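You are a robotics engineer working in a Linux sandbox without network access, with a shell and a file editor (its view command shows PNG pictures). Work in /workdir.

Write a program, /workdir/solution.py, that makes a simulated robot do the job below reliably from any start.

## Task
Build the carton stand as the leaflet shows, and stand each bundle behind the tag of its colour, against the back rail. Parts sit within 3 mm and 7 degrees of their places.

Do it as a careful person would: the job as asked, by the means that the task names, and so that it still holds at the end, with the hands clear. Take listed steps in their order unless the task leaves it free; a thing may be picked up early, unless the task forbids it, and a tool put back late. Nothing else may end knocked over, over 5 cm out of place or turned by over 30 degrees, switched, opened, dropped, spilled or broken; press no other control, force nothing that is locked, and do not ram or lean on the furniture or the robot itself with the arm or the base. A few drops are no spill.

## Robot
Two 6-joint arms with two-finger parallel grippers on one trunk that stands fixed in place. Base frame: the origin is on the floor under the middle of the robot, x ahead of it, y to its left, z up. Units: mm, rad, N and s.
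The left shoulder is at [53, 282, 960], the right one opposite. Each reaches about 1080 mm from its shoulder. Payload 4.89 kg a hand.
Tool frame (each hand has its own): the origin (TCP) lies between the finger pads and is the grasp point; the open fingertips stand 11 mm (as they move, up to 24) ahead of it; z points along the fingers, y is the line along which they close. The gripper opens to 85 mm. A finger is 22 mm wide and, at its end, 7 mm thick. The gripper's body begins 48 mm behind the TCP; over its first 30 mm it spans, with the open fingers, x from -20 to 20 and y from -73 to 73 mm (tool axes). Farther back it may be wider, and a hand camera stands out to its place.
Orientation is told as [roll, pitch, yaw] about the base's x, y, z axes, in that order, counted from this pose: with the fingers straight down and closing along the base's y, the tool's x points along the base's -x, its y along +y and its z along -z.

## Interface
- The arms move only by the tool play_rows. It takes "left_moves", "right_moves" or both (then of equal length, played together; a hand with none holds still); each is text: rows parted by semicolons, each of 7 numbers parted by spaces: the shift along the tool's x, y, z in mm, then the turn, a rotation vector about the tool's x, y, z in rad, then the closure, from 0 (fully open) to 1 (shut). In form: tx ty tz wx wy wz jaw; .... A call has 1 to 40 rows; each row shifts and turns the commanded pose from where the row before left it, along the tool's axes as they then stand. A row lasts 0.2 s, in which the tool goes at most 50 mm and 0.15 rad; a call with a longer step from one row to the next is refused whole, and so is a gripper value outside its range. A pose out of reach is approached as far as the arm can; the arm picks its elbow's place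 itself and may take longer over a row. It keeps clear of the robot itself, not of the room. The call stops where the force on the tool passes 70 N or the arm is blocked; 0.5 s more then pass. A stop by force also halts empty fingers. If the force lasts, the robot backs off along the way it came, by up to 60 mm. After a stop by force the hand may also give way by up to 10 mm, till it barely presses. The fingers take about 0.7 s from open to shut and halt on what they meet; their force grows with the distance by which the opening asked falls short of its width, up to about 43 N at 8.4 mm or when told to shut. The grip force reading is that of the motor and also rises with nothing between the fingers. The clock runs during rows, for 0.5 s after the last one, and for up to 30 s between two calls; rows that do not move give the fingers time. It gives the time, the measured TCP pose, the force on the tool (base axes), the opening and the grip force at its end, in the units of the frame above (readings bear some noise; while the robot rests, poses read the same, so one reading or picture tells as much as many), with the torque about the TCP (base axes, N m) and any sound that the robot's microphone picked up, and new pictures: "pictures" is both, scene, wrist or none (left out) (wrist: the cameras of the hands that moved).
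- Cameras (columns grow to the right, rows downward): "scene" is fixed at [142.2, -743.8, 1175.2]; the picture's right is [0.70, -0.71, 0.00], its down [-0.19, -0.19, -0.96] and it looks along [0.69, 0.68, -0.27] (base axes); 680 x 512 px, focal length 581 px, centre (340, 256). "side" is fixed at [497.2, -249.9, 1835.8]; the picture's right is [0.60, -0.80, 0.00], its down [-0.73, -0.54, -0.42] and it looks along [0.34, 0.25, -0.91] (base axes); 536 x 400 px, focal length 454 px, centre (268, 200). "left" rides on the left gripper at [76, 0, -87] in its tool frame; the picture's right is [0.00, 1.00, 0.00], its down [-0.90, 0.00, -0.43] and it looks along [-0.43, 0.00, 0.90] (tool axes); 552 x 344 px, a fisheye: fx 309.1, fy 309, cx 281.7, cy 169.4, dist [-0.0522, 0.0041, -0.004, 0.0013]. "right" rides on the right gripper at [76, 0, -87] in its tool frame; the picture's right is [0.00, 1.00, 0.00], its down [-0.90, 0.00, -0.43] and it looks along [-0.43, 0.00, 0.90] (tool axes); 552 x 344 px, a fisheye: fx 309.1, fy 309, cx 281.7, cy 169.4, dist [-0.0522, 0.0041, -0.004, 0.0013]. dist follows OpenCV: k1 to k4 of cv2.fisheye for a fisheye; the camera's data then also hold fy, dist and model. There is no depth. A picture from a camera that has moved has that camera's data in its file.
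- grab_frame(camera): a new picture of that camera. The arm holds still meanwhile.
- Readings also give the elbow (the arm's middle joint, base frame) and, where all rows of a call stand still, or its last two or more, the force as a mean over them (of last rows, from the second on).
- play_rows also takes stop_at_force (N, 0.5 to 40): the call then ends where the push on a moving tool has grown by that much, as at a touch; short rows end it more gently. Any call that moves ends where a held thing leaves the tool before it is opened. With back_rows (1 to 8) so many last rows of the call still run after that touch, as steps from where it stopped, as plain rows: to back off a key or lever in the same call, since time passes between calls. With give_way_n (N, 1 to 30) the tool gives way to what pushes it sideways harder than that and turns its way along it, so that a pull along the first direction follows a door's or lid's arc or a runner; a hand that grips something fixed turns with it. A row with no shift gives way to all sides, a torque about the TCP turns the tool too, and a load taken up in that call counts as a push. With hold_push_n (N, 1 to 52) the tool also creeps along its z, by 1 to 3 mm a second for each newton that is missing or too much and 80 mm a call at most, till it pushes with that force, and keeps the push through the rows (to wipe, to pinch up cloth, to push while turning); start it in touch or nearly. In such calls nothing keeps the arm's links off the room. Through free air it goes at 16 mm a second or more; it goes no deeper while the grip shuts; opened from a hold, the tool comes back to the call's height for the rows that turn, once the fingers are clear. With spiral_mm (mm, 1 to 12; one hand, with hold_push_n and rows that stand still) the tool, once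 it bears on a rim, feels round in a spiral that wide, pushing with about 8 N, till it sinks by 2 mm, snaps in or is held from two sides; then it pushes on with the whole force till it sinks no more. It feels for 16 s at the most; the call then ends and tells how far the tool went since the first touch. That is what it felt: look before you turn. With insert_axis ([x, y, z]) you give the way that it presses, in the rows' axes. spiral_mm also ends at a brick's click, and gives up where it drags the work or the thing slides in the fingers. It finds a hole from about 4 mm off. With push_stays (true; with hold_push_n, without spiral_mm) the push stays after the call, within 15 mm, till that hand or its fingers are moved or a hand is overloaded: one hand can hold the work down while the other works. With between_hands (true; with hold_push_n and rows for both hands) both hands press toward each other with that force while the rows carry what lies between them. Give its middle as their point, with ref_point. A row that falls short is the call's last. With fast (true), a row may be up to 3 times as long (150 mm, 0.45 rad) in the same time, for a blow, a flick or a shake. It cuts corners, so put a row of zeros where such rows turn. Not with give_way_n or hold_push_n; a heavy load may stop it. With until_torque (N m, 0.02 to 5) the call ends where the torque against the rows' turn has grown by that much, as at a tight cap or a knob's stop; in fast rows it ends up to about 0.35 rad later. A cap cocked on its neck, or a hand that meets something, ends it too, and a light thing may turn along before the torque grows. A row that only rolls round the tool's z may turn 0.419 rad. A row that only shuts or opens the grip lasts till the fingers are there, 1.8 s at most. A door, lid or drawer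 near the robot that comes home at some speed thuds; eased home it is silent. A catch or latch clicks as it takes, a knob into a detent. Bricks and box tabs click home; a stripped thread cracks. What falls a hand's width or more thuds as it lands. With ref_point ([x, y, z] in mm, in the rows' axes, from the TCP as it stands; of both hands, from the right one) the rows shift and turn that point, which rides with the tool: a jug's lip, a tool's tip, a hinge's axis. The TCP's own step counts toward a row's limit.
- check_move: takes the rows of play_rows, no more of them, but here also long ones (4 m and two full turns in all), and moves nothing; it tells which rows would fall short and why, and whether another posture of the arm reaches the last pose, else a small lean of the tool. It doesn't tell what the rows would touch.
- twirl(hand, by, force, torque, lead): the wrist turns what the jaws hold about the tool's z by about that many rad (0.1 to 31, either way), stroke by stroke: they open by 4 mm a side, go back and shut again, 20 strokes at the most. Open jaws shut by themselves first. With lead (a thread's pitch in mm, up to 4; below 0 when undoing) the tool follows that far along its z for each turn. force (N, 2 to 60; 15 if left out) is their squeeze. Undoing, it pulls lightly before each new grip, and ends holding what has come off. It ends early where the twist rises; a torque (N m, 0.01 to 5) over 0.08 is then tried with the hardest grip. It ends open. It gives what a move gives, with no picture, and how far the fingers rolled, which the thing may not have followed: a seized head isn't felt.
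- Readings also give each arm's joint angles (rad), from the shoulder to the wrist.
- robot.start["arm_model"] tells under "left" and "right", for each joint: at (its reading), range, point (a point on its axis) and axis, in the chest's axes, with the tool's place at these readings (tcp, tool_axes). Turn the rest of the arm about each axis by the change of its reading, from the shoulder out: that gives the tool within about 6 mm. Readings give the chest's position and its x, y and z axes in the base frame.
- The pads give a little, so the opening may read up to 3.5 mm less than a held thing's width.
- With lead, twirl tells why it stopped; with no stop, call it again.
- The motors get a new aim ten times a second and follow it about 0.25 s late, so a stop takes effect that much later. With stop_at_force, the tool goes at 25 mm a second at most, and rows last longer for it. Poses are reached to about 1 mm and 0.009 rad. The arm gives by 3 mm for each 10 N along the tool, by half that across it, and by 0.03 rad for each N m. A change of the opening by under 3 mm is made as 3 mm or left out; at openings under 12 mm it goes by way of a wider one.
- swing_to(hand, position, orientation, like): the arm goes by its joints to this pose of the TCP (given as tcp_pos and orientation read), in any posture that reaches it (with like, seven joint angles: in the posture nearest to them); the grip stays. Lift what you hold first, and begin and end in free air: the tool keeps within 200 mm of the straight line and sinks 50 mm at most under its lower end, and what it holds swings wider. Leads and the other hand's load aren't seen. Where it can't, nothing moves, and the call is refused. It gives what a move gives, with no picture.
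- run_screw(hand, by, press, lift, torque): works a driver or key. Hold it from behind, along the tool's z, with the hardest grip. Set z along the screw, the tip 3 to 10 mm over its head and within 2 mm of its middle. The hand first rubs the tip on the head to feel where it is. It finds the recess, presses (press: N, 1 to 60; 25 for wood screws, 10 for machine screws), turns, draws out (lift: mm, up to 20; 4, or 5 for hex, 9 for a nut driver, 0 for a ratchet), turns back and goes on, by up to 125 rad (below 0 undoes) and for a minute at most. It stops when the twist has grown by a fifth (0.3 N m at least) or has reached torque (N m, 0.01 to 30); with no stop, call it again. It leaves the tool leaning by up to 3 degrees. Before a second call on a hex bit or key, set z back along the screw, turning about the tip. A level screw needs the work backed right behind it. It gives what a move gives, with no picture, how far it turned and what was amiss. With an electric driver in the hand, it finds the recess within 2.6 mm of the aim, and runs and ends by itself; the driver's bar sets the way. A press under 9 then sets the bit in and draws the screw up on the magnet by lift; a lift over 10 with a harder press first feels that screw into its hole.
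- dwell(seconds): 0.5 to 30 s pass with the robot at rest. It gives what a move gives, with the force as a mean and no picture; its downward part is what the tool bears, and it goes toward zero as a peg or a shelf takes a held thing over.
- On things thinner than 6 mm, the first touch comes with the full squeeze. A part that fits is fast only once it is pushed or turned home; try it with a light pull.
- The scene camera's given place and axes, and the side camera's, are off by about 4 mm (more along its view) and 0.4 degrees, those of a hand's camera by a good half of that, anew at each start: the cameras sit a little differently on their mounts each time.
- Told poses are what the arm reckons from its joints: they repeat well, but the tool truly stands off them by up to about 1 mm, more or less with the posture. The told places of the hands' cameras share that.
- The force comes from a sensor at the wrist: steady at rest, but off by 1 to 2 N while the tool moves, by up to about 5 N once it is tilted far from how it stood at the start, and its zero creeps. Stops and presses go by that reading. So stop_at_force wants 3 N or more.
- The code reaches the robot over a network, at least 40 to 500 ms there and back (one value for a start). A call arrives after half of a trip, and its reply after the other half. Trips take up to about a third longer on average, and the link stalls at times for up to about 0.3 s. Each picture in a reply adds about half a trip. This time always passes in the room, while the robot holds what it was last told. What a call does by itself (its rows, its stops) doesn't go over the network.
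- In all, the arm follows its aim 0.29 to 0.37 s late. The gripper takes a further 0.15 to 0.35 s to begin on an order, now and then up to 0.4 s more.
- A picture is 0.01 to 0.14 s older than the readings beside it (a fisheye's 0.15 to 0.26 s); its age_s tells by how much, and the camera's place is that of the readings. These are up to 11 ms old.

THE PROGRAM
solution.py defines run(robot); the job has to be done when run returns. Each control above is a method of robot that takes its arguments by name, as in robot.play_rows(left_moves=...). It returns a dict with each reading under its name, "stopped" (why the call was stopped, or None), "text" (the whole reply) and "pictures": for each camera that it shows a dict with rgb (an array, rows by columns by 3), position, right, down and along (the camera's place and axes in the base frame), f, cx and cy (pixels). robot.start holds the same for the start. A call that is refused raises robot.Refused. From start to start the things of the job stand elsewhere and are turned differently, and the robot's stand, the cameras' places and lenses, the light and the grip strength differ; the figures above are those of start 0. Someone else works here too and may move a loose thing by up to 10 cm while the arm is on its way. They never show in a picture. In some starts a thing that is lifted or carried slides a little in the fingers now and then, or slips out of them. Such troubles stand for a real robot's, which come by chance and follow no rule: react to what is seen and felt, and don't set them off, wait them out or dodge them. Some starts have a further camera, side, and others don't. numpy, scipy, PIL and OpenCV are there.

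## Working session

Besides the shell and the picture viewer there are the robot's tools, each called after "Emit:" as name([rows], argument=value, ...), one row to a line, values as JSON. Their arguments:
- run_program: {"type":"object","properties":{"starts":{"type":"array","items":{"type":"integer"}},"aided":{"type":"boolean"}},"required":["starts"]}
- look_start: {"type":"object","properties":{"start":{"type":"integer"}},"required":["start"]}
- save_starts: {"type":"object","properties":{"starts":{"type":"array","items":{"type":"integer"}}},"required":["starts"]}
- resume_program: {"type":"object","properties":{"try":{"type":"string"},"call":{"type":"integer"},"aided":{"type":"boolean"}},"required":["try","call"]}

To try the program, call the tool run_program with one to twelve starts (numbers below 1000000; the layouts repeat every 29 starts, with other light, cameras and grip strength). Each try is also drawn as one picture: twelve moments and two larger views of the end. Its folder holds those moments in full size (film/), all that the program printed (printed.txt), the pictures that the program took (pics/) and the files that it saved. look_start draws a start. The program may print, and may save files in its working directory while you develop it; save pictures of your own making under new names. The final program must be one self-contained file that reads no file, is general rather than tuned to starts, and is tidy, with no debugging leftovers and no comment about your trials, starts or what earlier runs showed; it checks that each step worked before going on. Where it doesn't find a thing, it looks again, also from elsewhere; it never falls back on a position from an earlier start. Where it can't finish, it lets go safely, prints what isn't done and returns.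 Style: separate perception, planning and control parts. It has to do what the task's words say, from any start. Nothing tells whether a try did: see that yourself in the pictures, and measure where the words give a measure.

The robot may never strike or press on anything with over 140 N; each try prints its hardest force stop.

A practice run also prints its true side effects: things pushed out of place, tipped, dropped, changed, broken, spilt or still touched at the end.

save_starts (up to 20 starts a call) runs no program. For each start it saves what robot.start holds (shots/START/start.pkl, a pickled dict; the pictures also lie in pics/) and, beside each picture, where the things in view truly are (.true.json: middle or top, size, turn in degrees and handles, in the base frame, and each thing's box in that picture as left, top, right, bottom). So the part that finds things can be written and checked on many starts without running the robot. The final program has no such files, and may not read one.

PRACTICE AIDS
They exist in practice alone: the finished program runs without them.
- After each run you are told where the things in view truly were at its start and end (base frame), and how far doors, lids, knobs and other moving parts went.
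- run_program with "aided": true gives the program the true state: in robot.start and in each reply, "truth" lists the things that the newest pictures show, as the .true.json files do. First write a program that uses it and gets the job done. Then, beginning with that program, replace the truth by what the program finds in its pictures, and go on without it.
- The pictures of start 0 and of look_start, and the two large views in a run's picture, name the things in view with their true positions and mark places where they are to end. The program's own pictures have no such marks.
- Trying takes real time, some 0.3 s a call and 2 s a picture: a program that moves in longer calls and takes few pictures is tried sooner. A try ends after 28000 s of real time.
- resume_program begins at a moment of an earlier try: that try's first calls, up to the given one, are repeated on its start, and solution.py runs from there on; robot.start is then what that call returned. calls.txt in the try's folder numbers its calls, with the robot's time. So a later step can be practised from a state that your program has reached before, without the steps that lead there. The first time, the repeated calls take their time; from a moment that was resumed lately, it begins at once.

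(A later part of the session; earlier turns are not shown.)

View /workdir/runs/044_start99/film.png

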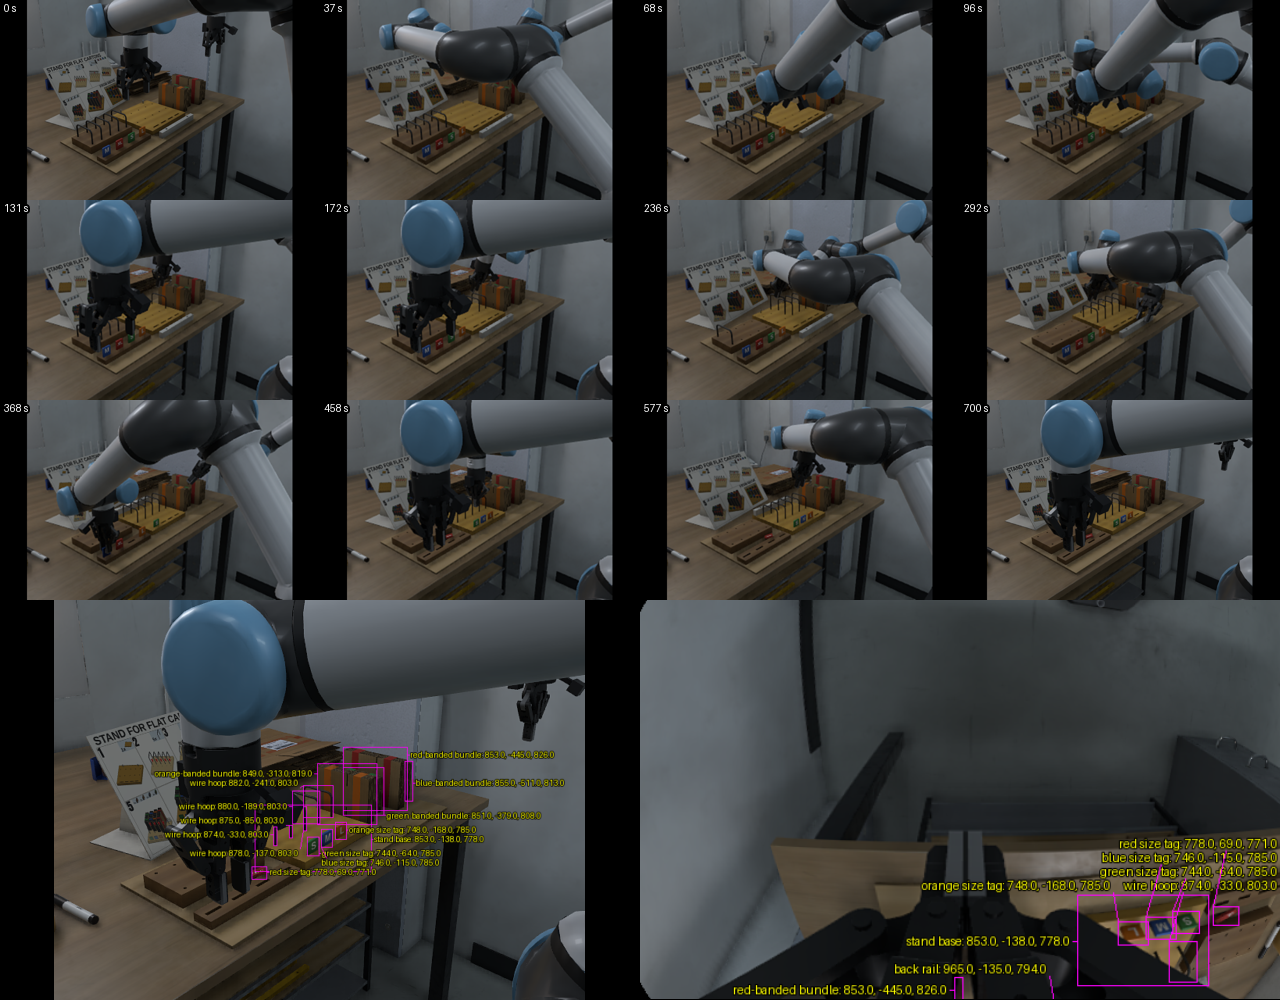

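```bash
cd /workdir; cp solution.py old/solution_044_final.py; cat src/b_kit.py; cat src/g_job.py
```

```text
# ---- The kit -------------------------------------------------------------------------
# Each part's origin is the middle of its foot, the base's the middle of its top. As built,
# x points from the tags to the back rail, y to the left and z up.

BASE_HALF, BASE_THICKNESS = 125.0, 22.0
HOLE_ROWS, HOLE_COLUMNS, HOLE_RADIUS, HOLE_DEPTH = (-20.0, 70.0), (104.0, 52.0, 0.0, -52.0, -104.0), 3.4, 20.0
SLOT_ROW, SLOT_HALF, SLOT_DEPTH = -106.0, (3.5, 17.5), 20.0
PIN_ROW, PIN_OFFSET, PIN_RADIUS, PIN_HEIGHT = 112.0, 80.0, 4.0, 18.0
HOOP_HALF_SPAN, HOOP_BAR, HOOP_BEND, WIRE_RADIUS = 45.0, 83.0, 14.0, 2.8
RAIL_SIZE, RAIL_HOLE_RADIUS = (18.0, 240.0, 28.0), 4.5
TAG_SIZE, TAG_ROUNDING, LETTER_HEIGHT = (6.0, 34.0, 50.0), 3.0, 35.0
BUNDLE_THICKNESS, BAND_AT, BAND_WIDTH = 34.0, 0.28, 22.0
BAYS = {"green": 78.0, "blue": 26.0, "orange": -26.0, "red": -78.0}
BUNDLE_SIZES = {"green": (125.0, 100.0), "blue": (145.0, 110.0), "orange": (165.0, 122.0), "red": (185.0, 136.0)}
ENTRY_DEPTH = {"hoop": HOLE_DEPTH, "rail": PIN_HEIGHT, "tag": SLOT_DEPTH, "bundle": 0.0}
HOLDER_FLOOR = 4.0  # over the board: where hoops and tags stand in their holders
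HOLDER_PIECES = {"hoop": (-65, 65, -25, 25, -HOLDER_FLOOR, 20), "tag": (-24, 24, -32, 32, -HOLDER_FLOOR, 14)}
AT_PLACE, TOLERANCE = (8.0, 10 * DEG), (2.1, 5.5 * DEG)  # how near a part is that sits at its place, and in it
TALLEST = 160.0  # nothing of the kit stands higher over the board

FLAT, WIRE, TIP = range(3)


class Shape:
    """What a part looks like: boxes for its body, and points on the edges that a camera can see."""

    def __init__(self, kind, tint, boxes):
        self.kind, self.tint, self.boxes = kind, tint, boxes
        self.faces, self.wires, self._samples = [], [], []

    def _edge(self, point, along, outward, normal=(0, 0, 0), beside=(0, 0, 0), form=FLAT, tint=None, depth=np.inf):
        """An edge point of a face with this normal, which reaches depth back from it and may go on into a face beside."""
        self._samples.append((point, along, outward, normal, beside, form, tint or self.tint, depth))

    def rectangle(self, centre, half_a, half_b, folds=(False, False), opening=False, tint=None, spacing=4.0):
        """A face of the part's tint, or an opening in one; its normal is half_a x half_b.

        folds tells, for the sides at +-half_a and +-half_b, whether the tint goes on round the corner.
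        """
        centre, normal = np.array(centre, float), unit(np.cross(half_a, half_b))
        corners = centre + np.array([half_a + half_b, half_a - half_b, -half_a - half_b, half_b - half_a])
        if not opening:
            self.faces.append((corners, normal))
        for out, along, fold in ((half_a, half_b, folds[0]), (half_b, half_a, folds[1])):
            count = max(2, round(2 * np.linalg.norm(along) / spacing))
            for side, step in itertools.product((1, -1), (np.arange(count) + 0.5) * 2 / count - 1):
                outward = side * unit(out)
                self._edge(centre + side * out + step * along, unit(along), -outward if opening else outward,
                           normal, outward * fold, tint=tint, depth=2 * np.linalg.norm(out))

    def hole(self, centre, radius, normal=Z, tint=None):
        angles = np.arange(10) * 2 * np.pi / 10
        spokes = np.outer(np.cos(angles), X) + np.outer(np.sin(angles), Y)
        for spoke in spokes:
            self._edge(centre + radius * spoke, np.cross(normal, spoke), -spoke, normal, tint=tint, depth=2 * radius)

    def block(self, centre, half, band=False, spacing=4.0):
        """A box in the part's tint; a band has no ends along x and no underside."""
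        for axis, side in ((1, 1), (1, -1), (2, 1)) if band else itertools.product(range(3), (1, -1)):
            a, b = (axis + 1) % 3, (axis + 2) % 3
            folds = tuple(not (band and k == 0) for k in (a, b))
            self.rectangle(centre + side * half[axis] * np.eye(3)[axis], side * half[a] * np.eye(3)[a],
                           half[b] * np.eye(3)[b], folds, spacing=spacing)

    def wire(self, path, spacing=4.0):
        """A round wire along the path, with round ends."""
        for a, b in zip(path, path[1:]):
            self.wires.append(np.array([a, b]))
            count = max(1, round(np.linalg.norm(b - a) / spacing))
            for side, step in itertools.product((1, -1), (np.arange(count) + 0.5) / count):
                self._edge(a + step * (b - a), side * unit(b - a), (0, 0, 0), form=WIRE)
        for end, inner in ((path[0], path[1]), (path[-1], path[-2])):
            for _ in range(3):
                self._edge(end, (0, 0, 0), unit(end - inner), form=TIP)

    def round_off(self, is_corner):
        self._samples = [sample for sample in self._samples if not is_corner(sample[0])]

    def finished(self):
        columns = [np.array(column) for column in zip(*self._samples)]
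        self.points, self.along, self.outward, self.normals, self.beside, self.forms, self.tints, self.depths = columns
        corners = self.boxes.corners().reshape(-1, 3)
        self.middle = (corners.min(0) + corners.max(0)) / 2
        return self


def standing_box(size):
    return Boxes(Z * size[2] / 2, np.array(size) / 2)


def base_shape():
    pins = [(PIN_ROW - PIN_RADIUS, PIN_ROW + PIN_RADIUS, y - PIN_RADIUS, y + PIN_RADIUS, 0, PIN_HEIGHT)
            for y in (PIN_OFFSET, -PIN_OFFSET)]
    plate = (-BASE_HALF, BASE_HALF, -BASE_HALF, BASE_HALF, -BASE_THICKNESS, 0)
    shape = Shape("base", "yellow", Boxes.spanning(plate, *pins))
    shape.rectangle((0, 0, 0), BASE_HALF * X, BASE_HALF * Y, spacing=12.0)
    for x, y in itertools.product(HOLE_ROWS, HOLE_COLUMNS):
        shape.hole(np.array([x, y, 0]), HOLE_RADIUS, tint="bright")
    for y in BAYS.values():
        shape.rectangle((SLOT_ROW, y, 0), SLOT_HALF[0] * X, SLOT_HALF[1] * Y, opening=True, tint="bright", spacing=5.0)
    return shape.finished()


def hoop_shape():
    bar, r = HOOP_BAR, WIRE_RADIUS
    half = [np.array([HOOP_HALF_SPAN, 0, 3.0])]
    for angle in np.linspace(0, np.pi / 2, 5):
        half.append(np.array([HOOP_HALF_SPAN - HOOP_BEND * (1 - np.cos(angle)), 0, bar - HOOP_BEND * (1 - np.sin(angle))]))
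    path = half + [point * [-1, 1, 1] for point in half[::-1]]
    outline = [path[0] - r * Z, path[1], path[5], path[6], path[10], path[11] - r * Z]
    shape = Shape("hoop", "dark", Boxes.joined(Boxes.bar(a, b, Y, 2 * r, 2 * r) for a, b in zip(outline, outline[1:])))
    shape.wire(path)
    return shape.finished()


def rail_shape():
    shape = Shape("rail", "grey", standing_box(RAIL_SIZE))
    shape.block(Z * RAIL_SIZE[2] / 2, np.array(RAIL_SIZE) / 2, spacing=6.0)
    for y, (z, normal) in itertools.product((PIN_OFFSET, -PIN_OFFSET), ((RAIL_SIZE[2], Z), (0, -Z))):
        shape.hole(np.array([0, y, z]), RAIL_HOLE_RADIUS, normal, tint="bright")
    return shape.finished()


def tag_shape(colour):
    shape, half = Shape("tag", colour, standing_box(TAG_SIZE)), np.array(TAG_SIZE) / 2
    shape.block(Z * half[2], half, spacing=2.0)
    shape.round_off(lambda point: (abs(point - Z * half[2]) > half - TAG_ROUNDING)[1:].all())
    return shape.finished()


def bundle_shape(colour):
    length, height = BUNDLE_SIZES[colour]
    shape = Shape("bundle", colour, standing_box((length, BUNDLE_THICKNESS, height)))
    for side in (1, -1):
        shape.block(np.array([side * BAND_AT * length, 0, height / 2]),
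                    np.array([BAND_WIDTH, BUNDLE_THICKNESS, height]) / 2, band=True)
    return shape.finished()


class Part:
    """One thing of the kit and where it was last seen."""

    def __init__(self, name, shape, places=()):
        self.name, self.shape, self.kind = name, shape, shape.kind
        self.places = places  # where the leaflet lets it go, in the base's frame
        self.pose = None
        self.seat = None  # its pose in the base's frame, while it sits in one of its places
        self.goal = None  # the place that it is being taken to
        self.picked_at = None  # its pose when it was last taken up
        self.lost_at = None  # the spot at which it went missing
        self.holder = Boxes()  # the piece of the holder that it stands or stood in

    def boxes(self):
        return self.shape.boxes.at(self.pose)

    def middle(self):
        return apply(self.pose, self.shape.middle)

    def lose(self):
        self.lost_at, self.pose, self.seat = self.middle(), None, None

    def in_place(self):
        """Whether it stands in one of its places; what has sunk right down at its holes, pins or slot can only be in them."""
        twists = [twist_between(place, self.seat) for place in self.places
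                  if self.seat is not None and close(place, self.seat, *AT_PLACE)]
        return any((twist[2] if ENTRY_DEPTH[self.kind] else np.linalg.norm(twist[:3])) < TOLERANCE[0]
                   and np.linalg.norm(twist[3:]) < TOLERANCE[1] for twist in twists)


def either_way(position):
    return [pose(position), pose(position, turn(np.pi * Z))]


def kit_parts():
    """The base, and the parts of each further step of the leaflet."""
    hole_pairs = [place for y in HOLE_COLUMNS for place in either_way((np.mean(HOLE_ROWS), y, -HOLE_DEPTH))]
    hoops = [Part(f"hoop {n + 1}", hoop_shape(), hole_pairs) for n in range(len(HOLE_COLUMNS))]
    rail = Part("back rail", rail_shape(), either_way((PIN_ROW, 0, 0)))
    tags = [Part(f"{colour} tag", tag_shape(colour), either_way((SLOT_ROW, y, -SLOT_DEPTH))) for colour, y in BAYS.items()]
    bundles = [Part(f"{colour} bundle", bundle_shape(colour),
                    either_way((PIN_ROW - (RAIL_SIZE[0] + BUNDLE_SIZES[colour][0]) / 2, y, 0)))
               for colour, y in BAYS.items()]
    return Part("base", base_shape()), hoops, rail, tags, bundles


# ======================================================================================
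# The job
# ======================================================================================

BENCH_LEVELS = (760, 720, 800, 680, 840)  # the heights at which the board is looked for
BENCH_SPOTS = ((850, 0), (850, -300), (850, 300), (650, 0), (650, -400), (650, 400))
# Looks of the left hand, mirrored for the right: ahead and aside of a spot, and the hand's yaw and pitch.
CALIBRATION_LOOKS = ((0, 0, 0, 15), (0, 0, 90, 0), (0, 0, 0, 45), (0, 0, -90, 0), (0, 0, 150, -30))
SURVEY_LOOKS = (((-60, 40, 0, 15), (-30, 280, 0, 15), (-110, 280, 0, 30)),
                ((-130, 100, 30, 0), (-20, 240, 90, 0), (-60, 420, 0, 15)),
                ((40, 60, 0, 30), (-200, 200, 0, 0), (20, 400, -30, 30)))
CLOSE_LOOKS = (((0, 0, 0, 30), (0, 0, -90, 15)),
               ((60, 60, 0, 15), (-60, 60, -60, 30)),
               ((0, 0, 90, 0), (-100, 0, 0, 0)))
HAUNTS = ((-30, 0, 0), (-30, 360, 0), (-30, -360, 0))  # from the base: where a part is looked for that is not where it fell
SQUEEZE = 5.0  # mm by which the opening asked falls short of a wide part: a moderate grip
CAGE = 12.5  # an opening that lets a hoop settle but not tip over in its holes
MOST_MOVES = 12  # for one part
PATIENCE = 7  # so many fresh attempts may pass with no further part in its place


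class Job:
    def __init__(self, robot):
        self.scene = Scene()
        self.driver = Driver(robot, self.scene)
        self.calibrated = False
        self.haunts = itertools.cycle(HAUNTS)

    # ---- Getting about ----

    def way_for(self, arm, goals):
        """A way to the first of the goals that the arm can get to; the other arm makes room if need be."""
        scene, other = self.scene, self.scene.other(arm)
        corners = route(scene, arm, goals, plain_route)
        if corners is None and not other.held and scene.level is not None:
            self.park(other)
            corners = route(scene, arm, goals, plain_route)
        return corners or route(scene, arm, goals[:2], winding_route)

    def travel(self, arm, *goals, slack=8):
        """Takes the arm to within slack of one of the goals; it goes on where it stopped because its load slid."""
        why = "it has no clear way"
        for _ in range(4):
            corners = self.way_for(arm, goals)
            if corners is None:
                break
            stopped = self.driver.travel(arm, corners)
            if not stopped and close(arm.tool, corners[-1], slack, slack * DEG / 2):
                return
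            why, goals = stopped or "it fell short", [corners[-1]]
            if "left the tool" not in why:
                break
        for goal in goals[:2]:
            self.scene.shun(arm.hand, goal)
        raise Trouble(f"the {arm.hand} arm did not get there: {why}")

    def park(self, arm):
        goals = [rest_pose(self.scene, arm.hand)]
        corners = route(self.scene, arm, goals, plain_route) or route(self.scene, arm, goals, winding_route)
        if corners:
            self.driver.travel(arm, corners)

    def rise(self, arm):
        """Lifts the hand over the height of the tallest part."""
        heights = self.scene.level + TALLEST + np.array([50, 80, 110])
        if arm.tool[2, 3] < heights[0] - 10:
            self.travel(arm, *(raised(arm.hand, arm.tool, height) for height in heights), rest_pose(self.scene, arm.hand), slack=25)

    # ---- Looking ----

    def glance(self, arm, target, distance, yaw=0, pitch=15):
        """A view of the target from about this distance, with the hand turned about so."""
        scene = self.scene
        wanted = turn(yaw * DEG * Z) @ turn(-pitch * DEG * Y) @ FINGERS_DOWN
        candidates = viewpoints(arm.hand, np.asarray(target, float), (distance, 1.2 * distance))
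        space = space_of(scene, arm) if scene.other(arm).held else Space(arm.hand, scene.solids(), scene.fence)
        poses = best_viewpoints(scene, space, arm, candidates, lambda tool: 4 * np.linalg.norm(rotvec_of(tool[:3, :3] @ wanted.T)))
        if poses:
            self.travel(arm, *poses, slack=25)
        return self.driver.look(arm)

    def look_round(self, spot, looks):
        """The views of these looks round a spot of the bench, by each hand that is free."""
        views, centre = [], np.r_[spot[:2], self.scene.base.pose[2, 3]]
        for arm in sorted(self.scene.arms.values(), key=lambda arm: np.linalg.norm(arm.tool[:3, 3] - centre)):
            side = 1 if arm.hand == "left" else -1
            for ahead, aside, yaw, pitch in () if arm.held else looks:
                views.append(self.glance(arm, centre + [ahead, side * aside, 0], 290, side * yaw, pitch))
        return views

    def look_both(self):
        return [self.driver.look(arm) for arm in self.scene.arms.values()]

    def find_base(self):
        scene, views = self.scene, []
        lowest = min(arm.tool[2, 3] for arm in scene.arms.values())
        scene.fence = Boxes.spanning((0, 2000, -2000, 2000, 0, lowest - 45), (950, 2000, -2000, 2000, 0, 2000))
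        for x, y in BENCH_SPOTS:
            views.append(self.glance(scene.arms["left" if y > 0 else "right"], (x, y, BENCH_LEVELS[0]), 400))
            if locate_base(scene, views, BENCH_LEVELS, (500, 1100, -600, 600)):
                scene.fence_in(unsure=True)
                return
        raise Trouble("the base was not found")

    def true_cameras(self):
        self.find_base()
        self.calibrated = calibrate(self.scene, self.look_round(self.scene.base.middle(), CALIBRATION_LOOKS))
        if not self.calibrated:
            raise Trouble("the views of the base did not agree")

    def survey(self):
        """Looks the bench over: checks what is known, and looks again from elsewhere while a part is missing."""
        scene, views = self.scene, []
        for arm in scene.arms.values():
            self.rise(arm)
        try:
            for looks, close_looks in zip(SURVEY_LOOKS, CLOSE_LOOKS):
                scene.fence_in(unsure=True)
                fresh = self.look_round(scene.base.middle(), looks)
                if not review(scene, fresh):
                    continue
                for spot in [part.lost_at for part in scene.missing() if part.lost_at is not None][:1]:
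                    fresh += self.look_round(spot, close_looks)
                views += fresh
                take_stock(scene, views)
                if not scene.missing():
                    scene.taken_stock = True
                    return
            haunt = scene.base.middle() + next(self.haunts)
            for part in scene.missing():
                part.lost_at = haunt
            raise Trouble(f"not found: {', '.join(part.name for part in scene.missing() or [scene.base])}")
        finally:
            scene.fence_in()

    def recheck(self, arm, part):
        """Brings a loose part's pose up to date by a look from where the hand stands."""
        track(self.scene, part, [self.driver.look(arm)])
        if part.pose is None:
            raise Trouble(f"the {part.name} is not where it was thought to be")

    def watch(self, part, watcher, passing):
        """Places the free hand where it sees the base and the part."""
        poses = watching_poses(self.scene, watcher, part, passing)
        if not poses:
            self.park(watcher)
        elif poses[0] is not watcher.tool:
            self.travel(watcher, *poses, slack=25)

    def measure_in_hand(self, arm):
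        """Finds how the held part truly lies in the hand, against the stand as both cameras see it."""
        scene, part = self.scene, arm.held
        seen = fit_in_hand(scene, arm, self.look_both())
        if seen is None:
            scene.shun(scene.other(arm).hand, scene.other(arm).tool)
            raise Trouble(f"the {part.name} was not seen in the hand, over the stand")
        part.pose, arm.grip = seen, arm.grip._replace(in_hand=inverse(arm.tool) @ seen)

    # ---- Moving one part ----

    def grasp(self, arm, part, grip, opening, free):
        """Goes in from the free pose and closes the fingers on the part; backs out if they do not get hold of it."""
        driver, tool = self.driver, tool_for(grip, part.pose)
        if grip.skims:
            way_in, down = unit((tool - free)[:3, 3]), (part.pose @ grip.site)[:3, 2]
            driver.move(arm, [(free, CREEPING), (shifted(tool, -5 * way_in), CAREFUL), (tool, CREEPING / 2),
                              (shifted(tool, 5 * down), CREEPING / 2)], guard=4)
        else:
            driver.move(arm, [(free, CREEPING), (tool, CAREFUL)], guard=6)
        if close(arm.tool, tool, 6.5 if grip.skims else 3, 3 * DEG):
            driver.set_gap(arm, grip.width - SQUEEZE if grip.width > 30 else 0)
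            if -PAD_GIVE < arm.gap - grip.width < 2:
                arm.held, arm.grip = part, grip
                return
        self.release(arm, opening, (free - tool)[:3, 3])
        self.scene.shun(arm.hand, tool)
        raise Trouble(f"the fingers did not get hold of the {part.name}")

    def release(self, arm, opening, way_out):
        arm.held = None
        self.driver.set_gap(arm, opening)
        self.driver.move(arm, [(shifted(self.driver.aims[arm.hand], way_out), 2 * CAREFUL)])

    def pick(self, plan):
        """Takes the part up, unless it has moved since the plan was made."""
        scene, driver, part, access = self.scene, self.driver, plan.part, plan.access
        arm, planned = scene.arms[plan.hand], part.pose
        if in_the_way(scene, arm, (access.free, tool_for(plan.grip, planned), access.lifted)):
            self.park(scene.other(arm))
        self.travel(arm, access.free)
        driver.set_gap(arm, access.opening)
        if part.seat is None:
            self.recheck(arm, part)
        if close(planned, part.pose, 4, 4 * DEG):
            correction = part.pose @ inverse(planned)
            self.grasp(arm, part, plan.grip, access.opening, correction @ access.free)
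            self.lift(arm, plan, correction)

    def lift(self, arm, plan, correction):
        """Lifts the part that the fingers have closed on clear of all else; lets go again if it is caught."""
        driver, part, access, tool = self.driver, plan.part, plan.access, arm.tool
        part.picked_at, part.seat, part.goal = part.pose, None, plan.place
        stopped = driver.move(arm, [(correction @ access.lifted, CAREFUL)], guard=15)
        if stopped and "left the tool" in stopped:
            stopped = driver.move(arm, [(correction @ access.lifted, CAREFUL)], guard=15)
        if stopped:
            driver.move(arm, [(tool, CAREFUL)], guard=8)
            self.release(arm, access.opening, (correction @ access.free - tool)[:3, 3])
            self.scene.shun(arm.hand, tool)
            raise Trouble(f"the {part.name} did not come free: {stopped}")

    def raise_side(self, arm, plan):
        """Comes down on a bundle that lies flat and rolls it up, step by step, so that it rests against the shut fingers."""
        driver, down = self.driver, plan.touch[:3, 2]
        if not driver.move(arm, [(shifted(plan.touch, -4 * down), CAREFUL), (shifted(plan.touch, 10 * down), CREEPING / 2)], guard=4):
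            raise Trouble(f"the fingers did not come down on the {plan.part.name}")
        correction = (arm.tool - plan.touch)[:3, 3] @ down * down
        for tool in plan.arc:
            driver.play(arm, [shifted(tool, correction)] * 2, stop_at_force=40)
        arm.held, arm.grip = plan.part, plan.grip._replace(in_hand=inverse(arm.tool) @ plan.tilted, width=0)
        plan.part.pose = plan.tilted

    def tip_up(self, plan):
        """One hand raises a side of a bundle that lies flat and the other takes it, unless it has moved since the plan was made."""
        scene, driver, part, access = self.scene, self.driver, plan.part, plan.access
        taker, lying = scene.arms[plan.hand], part.pose
        tipper = scene.other(taker)
        self.park(taker)
        self.travel(tipper, plan.above)
        driver.set_gap(tipper, 0)
        self.recheck(tipper, part)
        if not close(lying, part.pose, 2, 2 * DEG):
            return
        scene.shun(tipper.hand, plan.touch)
        try:
            self.raise_side(tipper, plan)
            self.travel(taker, access.free)
            driver.set_gap(taker, access.opening)
            if (tipper.tool - driver.aims[tipper.hand])[2, 3] < 1.2:
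                raise Trouble(f"the {part.name} did not stay up")
            self.grasp(taker, part, plan.grip, access.opening, access.free)
        finally:
            part.pose = lying
            self.release(tipper, 0, -45 * tipper.tool[:3, 2])
        self.park(tipper)
        self.lift(taker, plan, np.eye(4))

    def hand_over(self, plan):
        """Passes the held part to the other hand, unless it is seen to lie otherwise than planned."""
        part, taker = plan.part, self.scene.arms[plan.hand]
        giver = self.scene.other(taker)
        offering = tool_for(giver.grip, plan.meeting)
        self.travel(giver, offering)
        self.travel(taker, plan.access.free)
        self.driver.set_gap(taker, plan.access.opening)
        self.measure_in_hand(giver)
        if not close(plan.meeting, part.pose, 4, 5 * DEG):
            return
        self.grasp(taker, part, plan.grip, plan.access.opening, part.pose @ inverse(plan.meeting) @ plan.access.free)
        self.release(giver, plan.release.opening, (plan.release.free - offering)[:3, 3])

    def lower(self, arm, plan, feeling):
        """Lowers the held part straight into its place; tells whether it got far enough to settle there."""
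        driver, base = self.driver, self.scene.base
        goal = tool_for(arm.grip, base.pose @ plan.drop_off)
        height, upright = (arm.tool - goal)[2, 3], plan.drop_off is plan.place
        allowed = max(2.5, upright * ENTRY_DEPTH[plan.part.kind] / 2)
        if plan.part.kind == "bundle":
            short = -4 * base.pose[:3, 0]
            if driver.move(arm, [(shifted(goal, short + height * Z), CREEPING), (shifted(goal, short + 2 * Z), CAREFUL)], guard=5):
                return False
            driver.move(arm, [(shifted(goal, 2 * Z - short / 8), CREEPING / 2)], guard=4)
            driver.move(arm, [(shifted(driver.aims[arm.hand], -3.5 * Z), CREEPING / 2)], guard=5)
        else:
            driver.move(arm, [(shifted(goal, (height - 5) * Z), CREEPING)], guard=8)
            driver.move(arm, [(shifted(goal, -2.0 * upright * Z), CREEPING)], guard=6)
            if feeling and (arm.tool - goal)[2, 3] > allowed:
                driver.feel_for_hole(arm)
        return (arm.tool - goal)[2, 3] < allowed

    def put(self, plan):
        """Carries the held part over its place and sets it in, unless it is seen to lie otherwise than planned."""
        scene, driver, part, access = self.scene, self.driver, plan.part, plan.access
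        arm, base = scene.arms[plan.hand], scene.base
        put_down = tool_for(plan.grip, base.pose @ plan.drop_off)
        over = inverse(base.pose) @ access.lifted @ plan.grip.in_hand
        self.travel(arm, access.lifted)
        self.watch(part, scene.other(arm), (put_down, access.free))
        for attempt in range(4):
            self.measure_in_hand(arm)
            if not close(put_down, tool_for(arm.grip, base.pose @ plan.drop_off), 6, 4 * DEG):
                return
            if self.lower(arm, plan, feeling=attempt > 0):
                break
            driver.move(arm, [(tool_for(arm.grip, base.pose @ over), CAREFUL)])
        else:
            scene.shun(arm.hand, put_down)
            raise Trouble(f"the {part.name} did not go in")
        if part.kind == "hoop" and arm.grip.width < CAGE:
            driver.set_gap(arm, CAGE)
        self.release(arm, access.opening, (access.free - put_down)[:3, 3])
        seen = fit_by_stand(scene, part, self.look_both(), guesses_in_place(scene, part, plan.place))
        if seen is None:
            part.lose()
            raise Trouble(f"the {part.name} was not seen in its place")
        note(scene, part, seen)
        if not part.in_place():
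            scene.shun(arm.hand, put_down)

    # ---- The leaflet's steps ----

    def advance(self):
        """Makes the moves that the leaflet's steps ask for, in their order; tells whether there were any."""
        moves = []
        while due := parts_due(self.scene):
            plan = next_move(self.scene, due)
            if plan is None or moves.count(plan.part) == MOST_MOVES:
                raise Trouble(f"no hand gets the {(plan.part if plan else due[0]).name} to its place")
            moves.append(plan.part)
            {Pick: self.pick, Tip: self.tip_up, Pass: self.hand_over, Put: self.put}[type(plan)](plan)
        return bool(moves)

    def build(self):
        """Works until a look over the whole bench shows all in place; after any trouble it looks first."""
        most_placed, attempts = 0, 0
        while attempts < PATIENCE:
            try:
                if not self.calibrated:
                    self.true_cameras()
                self.survey()
                if not self.advance():
                    return True
            except Trouble as trouble:
                print(f"Looking again: {trouble}.")
            placed = sum(part.in_place() for part in self.scene.seated())
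            most_placed, attempts = (placed, 0) if placed > most_placed else (most_placed, attempts + 1)
        return False

    def set_down(self, arm):
        """Lets go of the held part where it was taken from, or failing that on whatever is under it."""
        plan = Mover(self.scene, arm.held).back()
        with suppress(Trouble):
            if plan:
                self.put(plan)
        if arm.held:
            self.driver.move(arm, [(shifted(arm.tool, (self.scene.level - arm.tool[2, 3]) * Z), CAREFUL)], guard=5)
            self.release(arm, arm.grip.width + 10, 60 * Z)

    def withdraw(self):
        for arm in self.scene.arms.values():
            with suppress(Trouble):
                if arm.held:
                    self.set_down(arm)
        for arm in self.scene.arms.values() if self.scene.level else ():
            with suppress(Trouble):
                self.park(arm)


def run(robot):
    job = Job(robot)
    done = job.build()
    job.withdraw()
    undone = [part.name for part in job.scene.parts[1:] if not part.in_place()]
    if done:
        print("The stand is built, and each bundle stands behind its tag against the back rail.")
    else:
        print(f"Not done: {', '.join(undone) or 'the last look over the stand'}.")
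```

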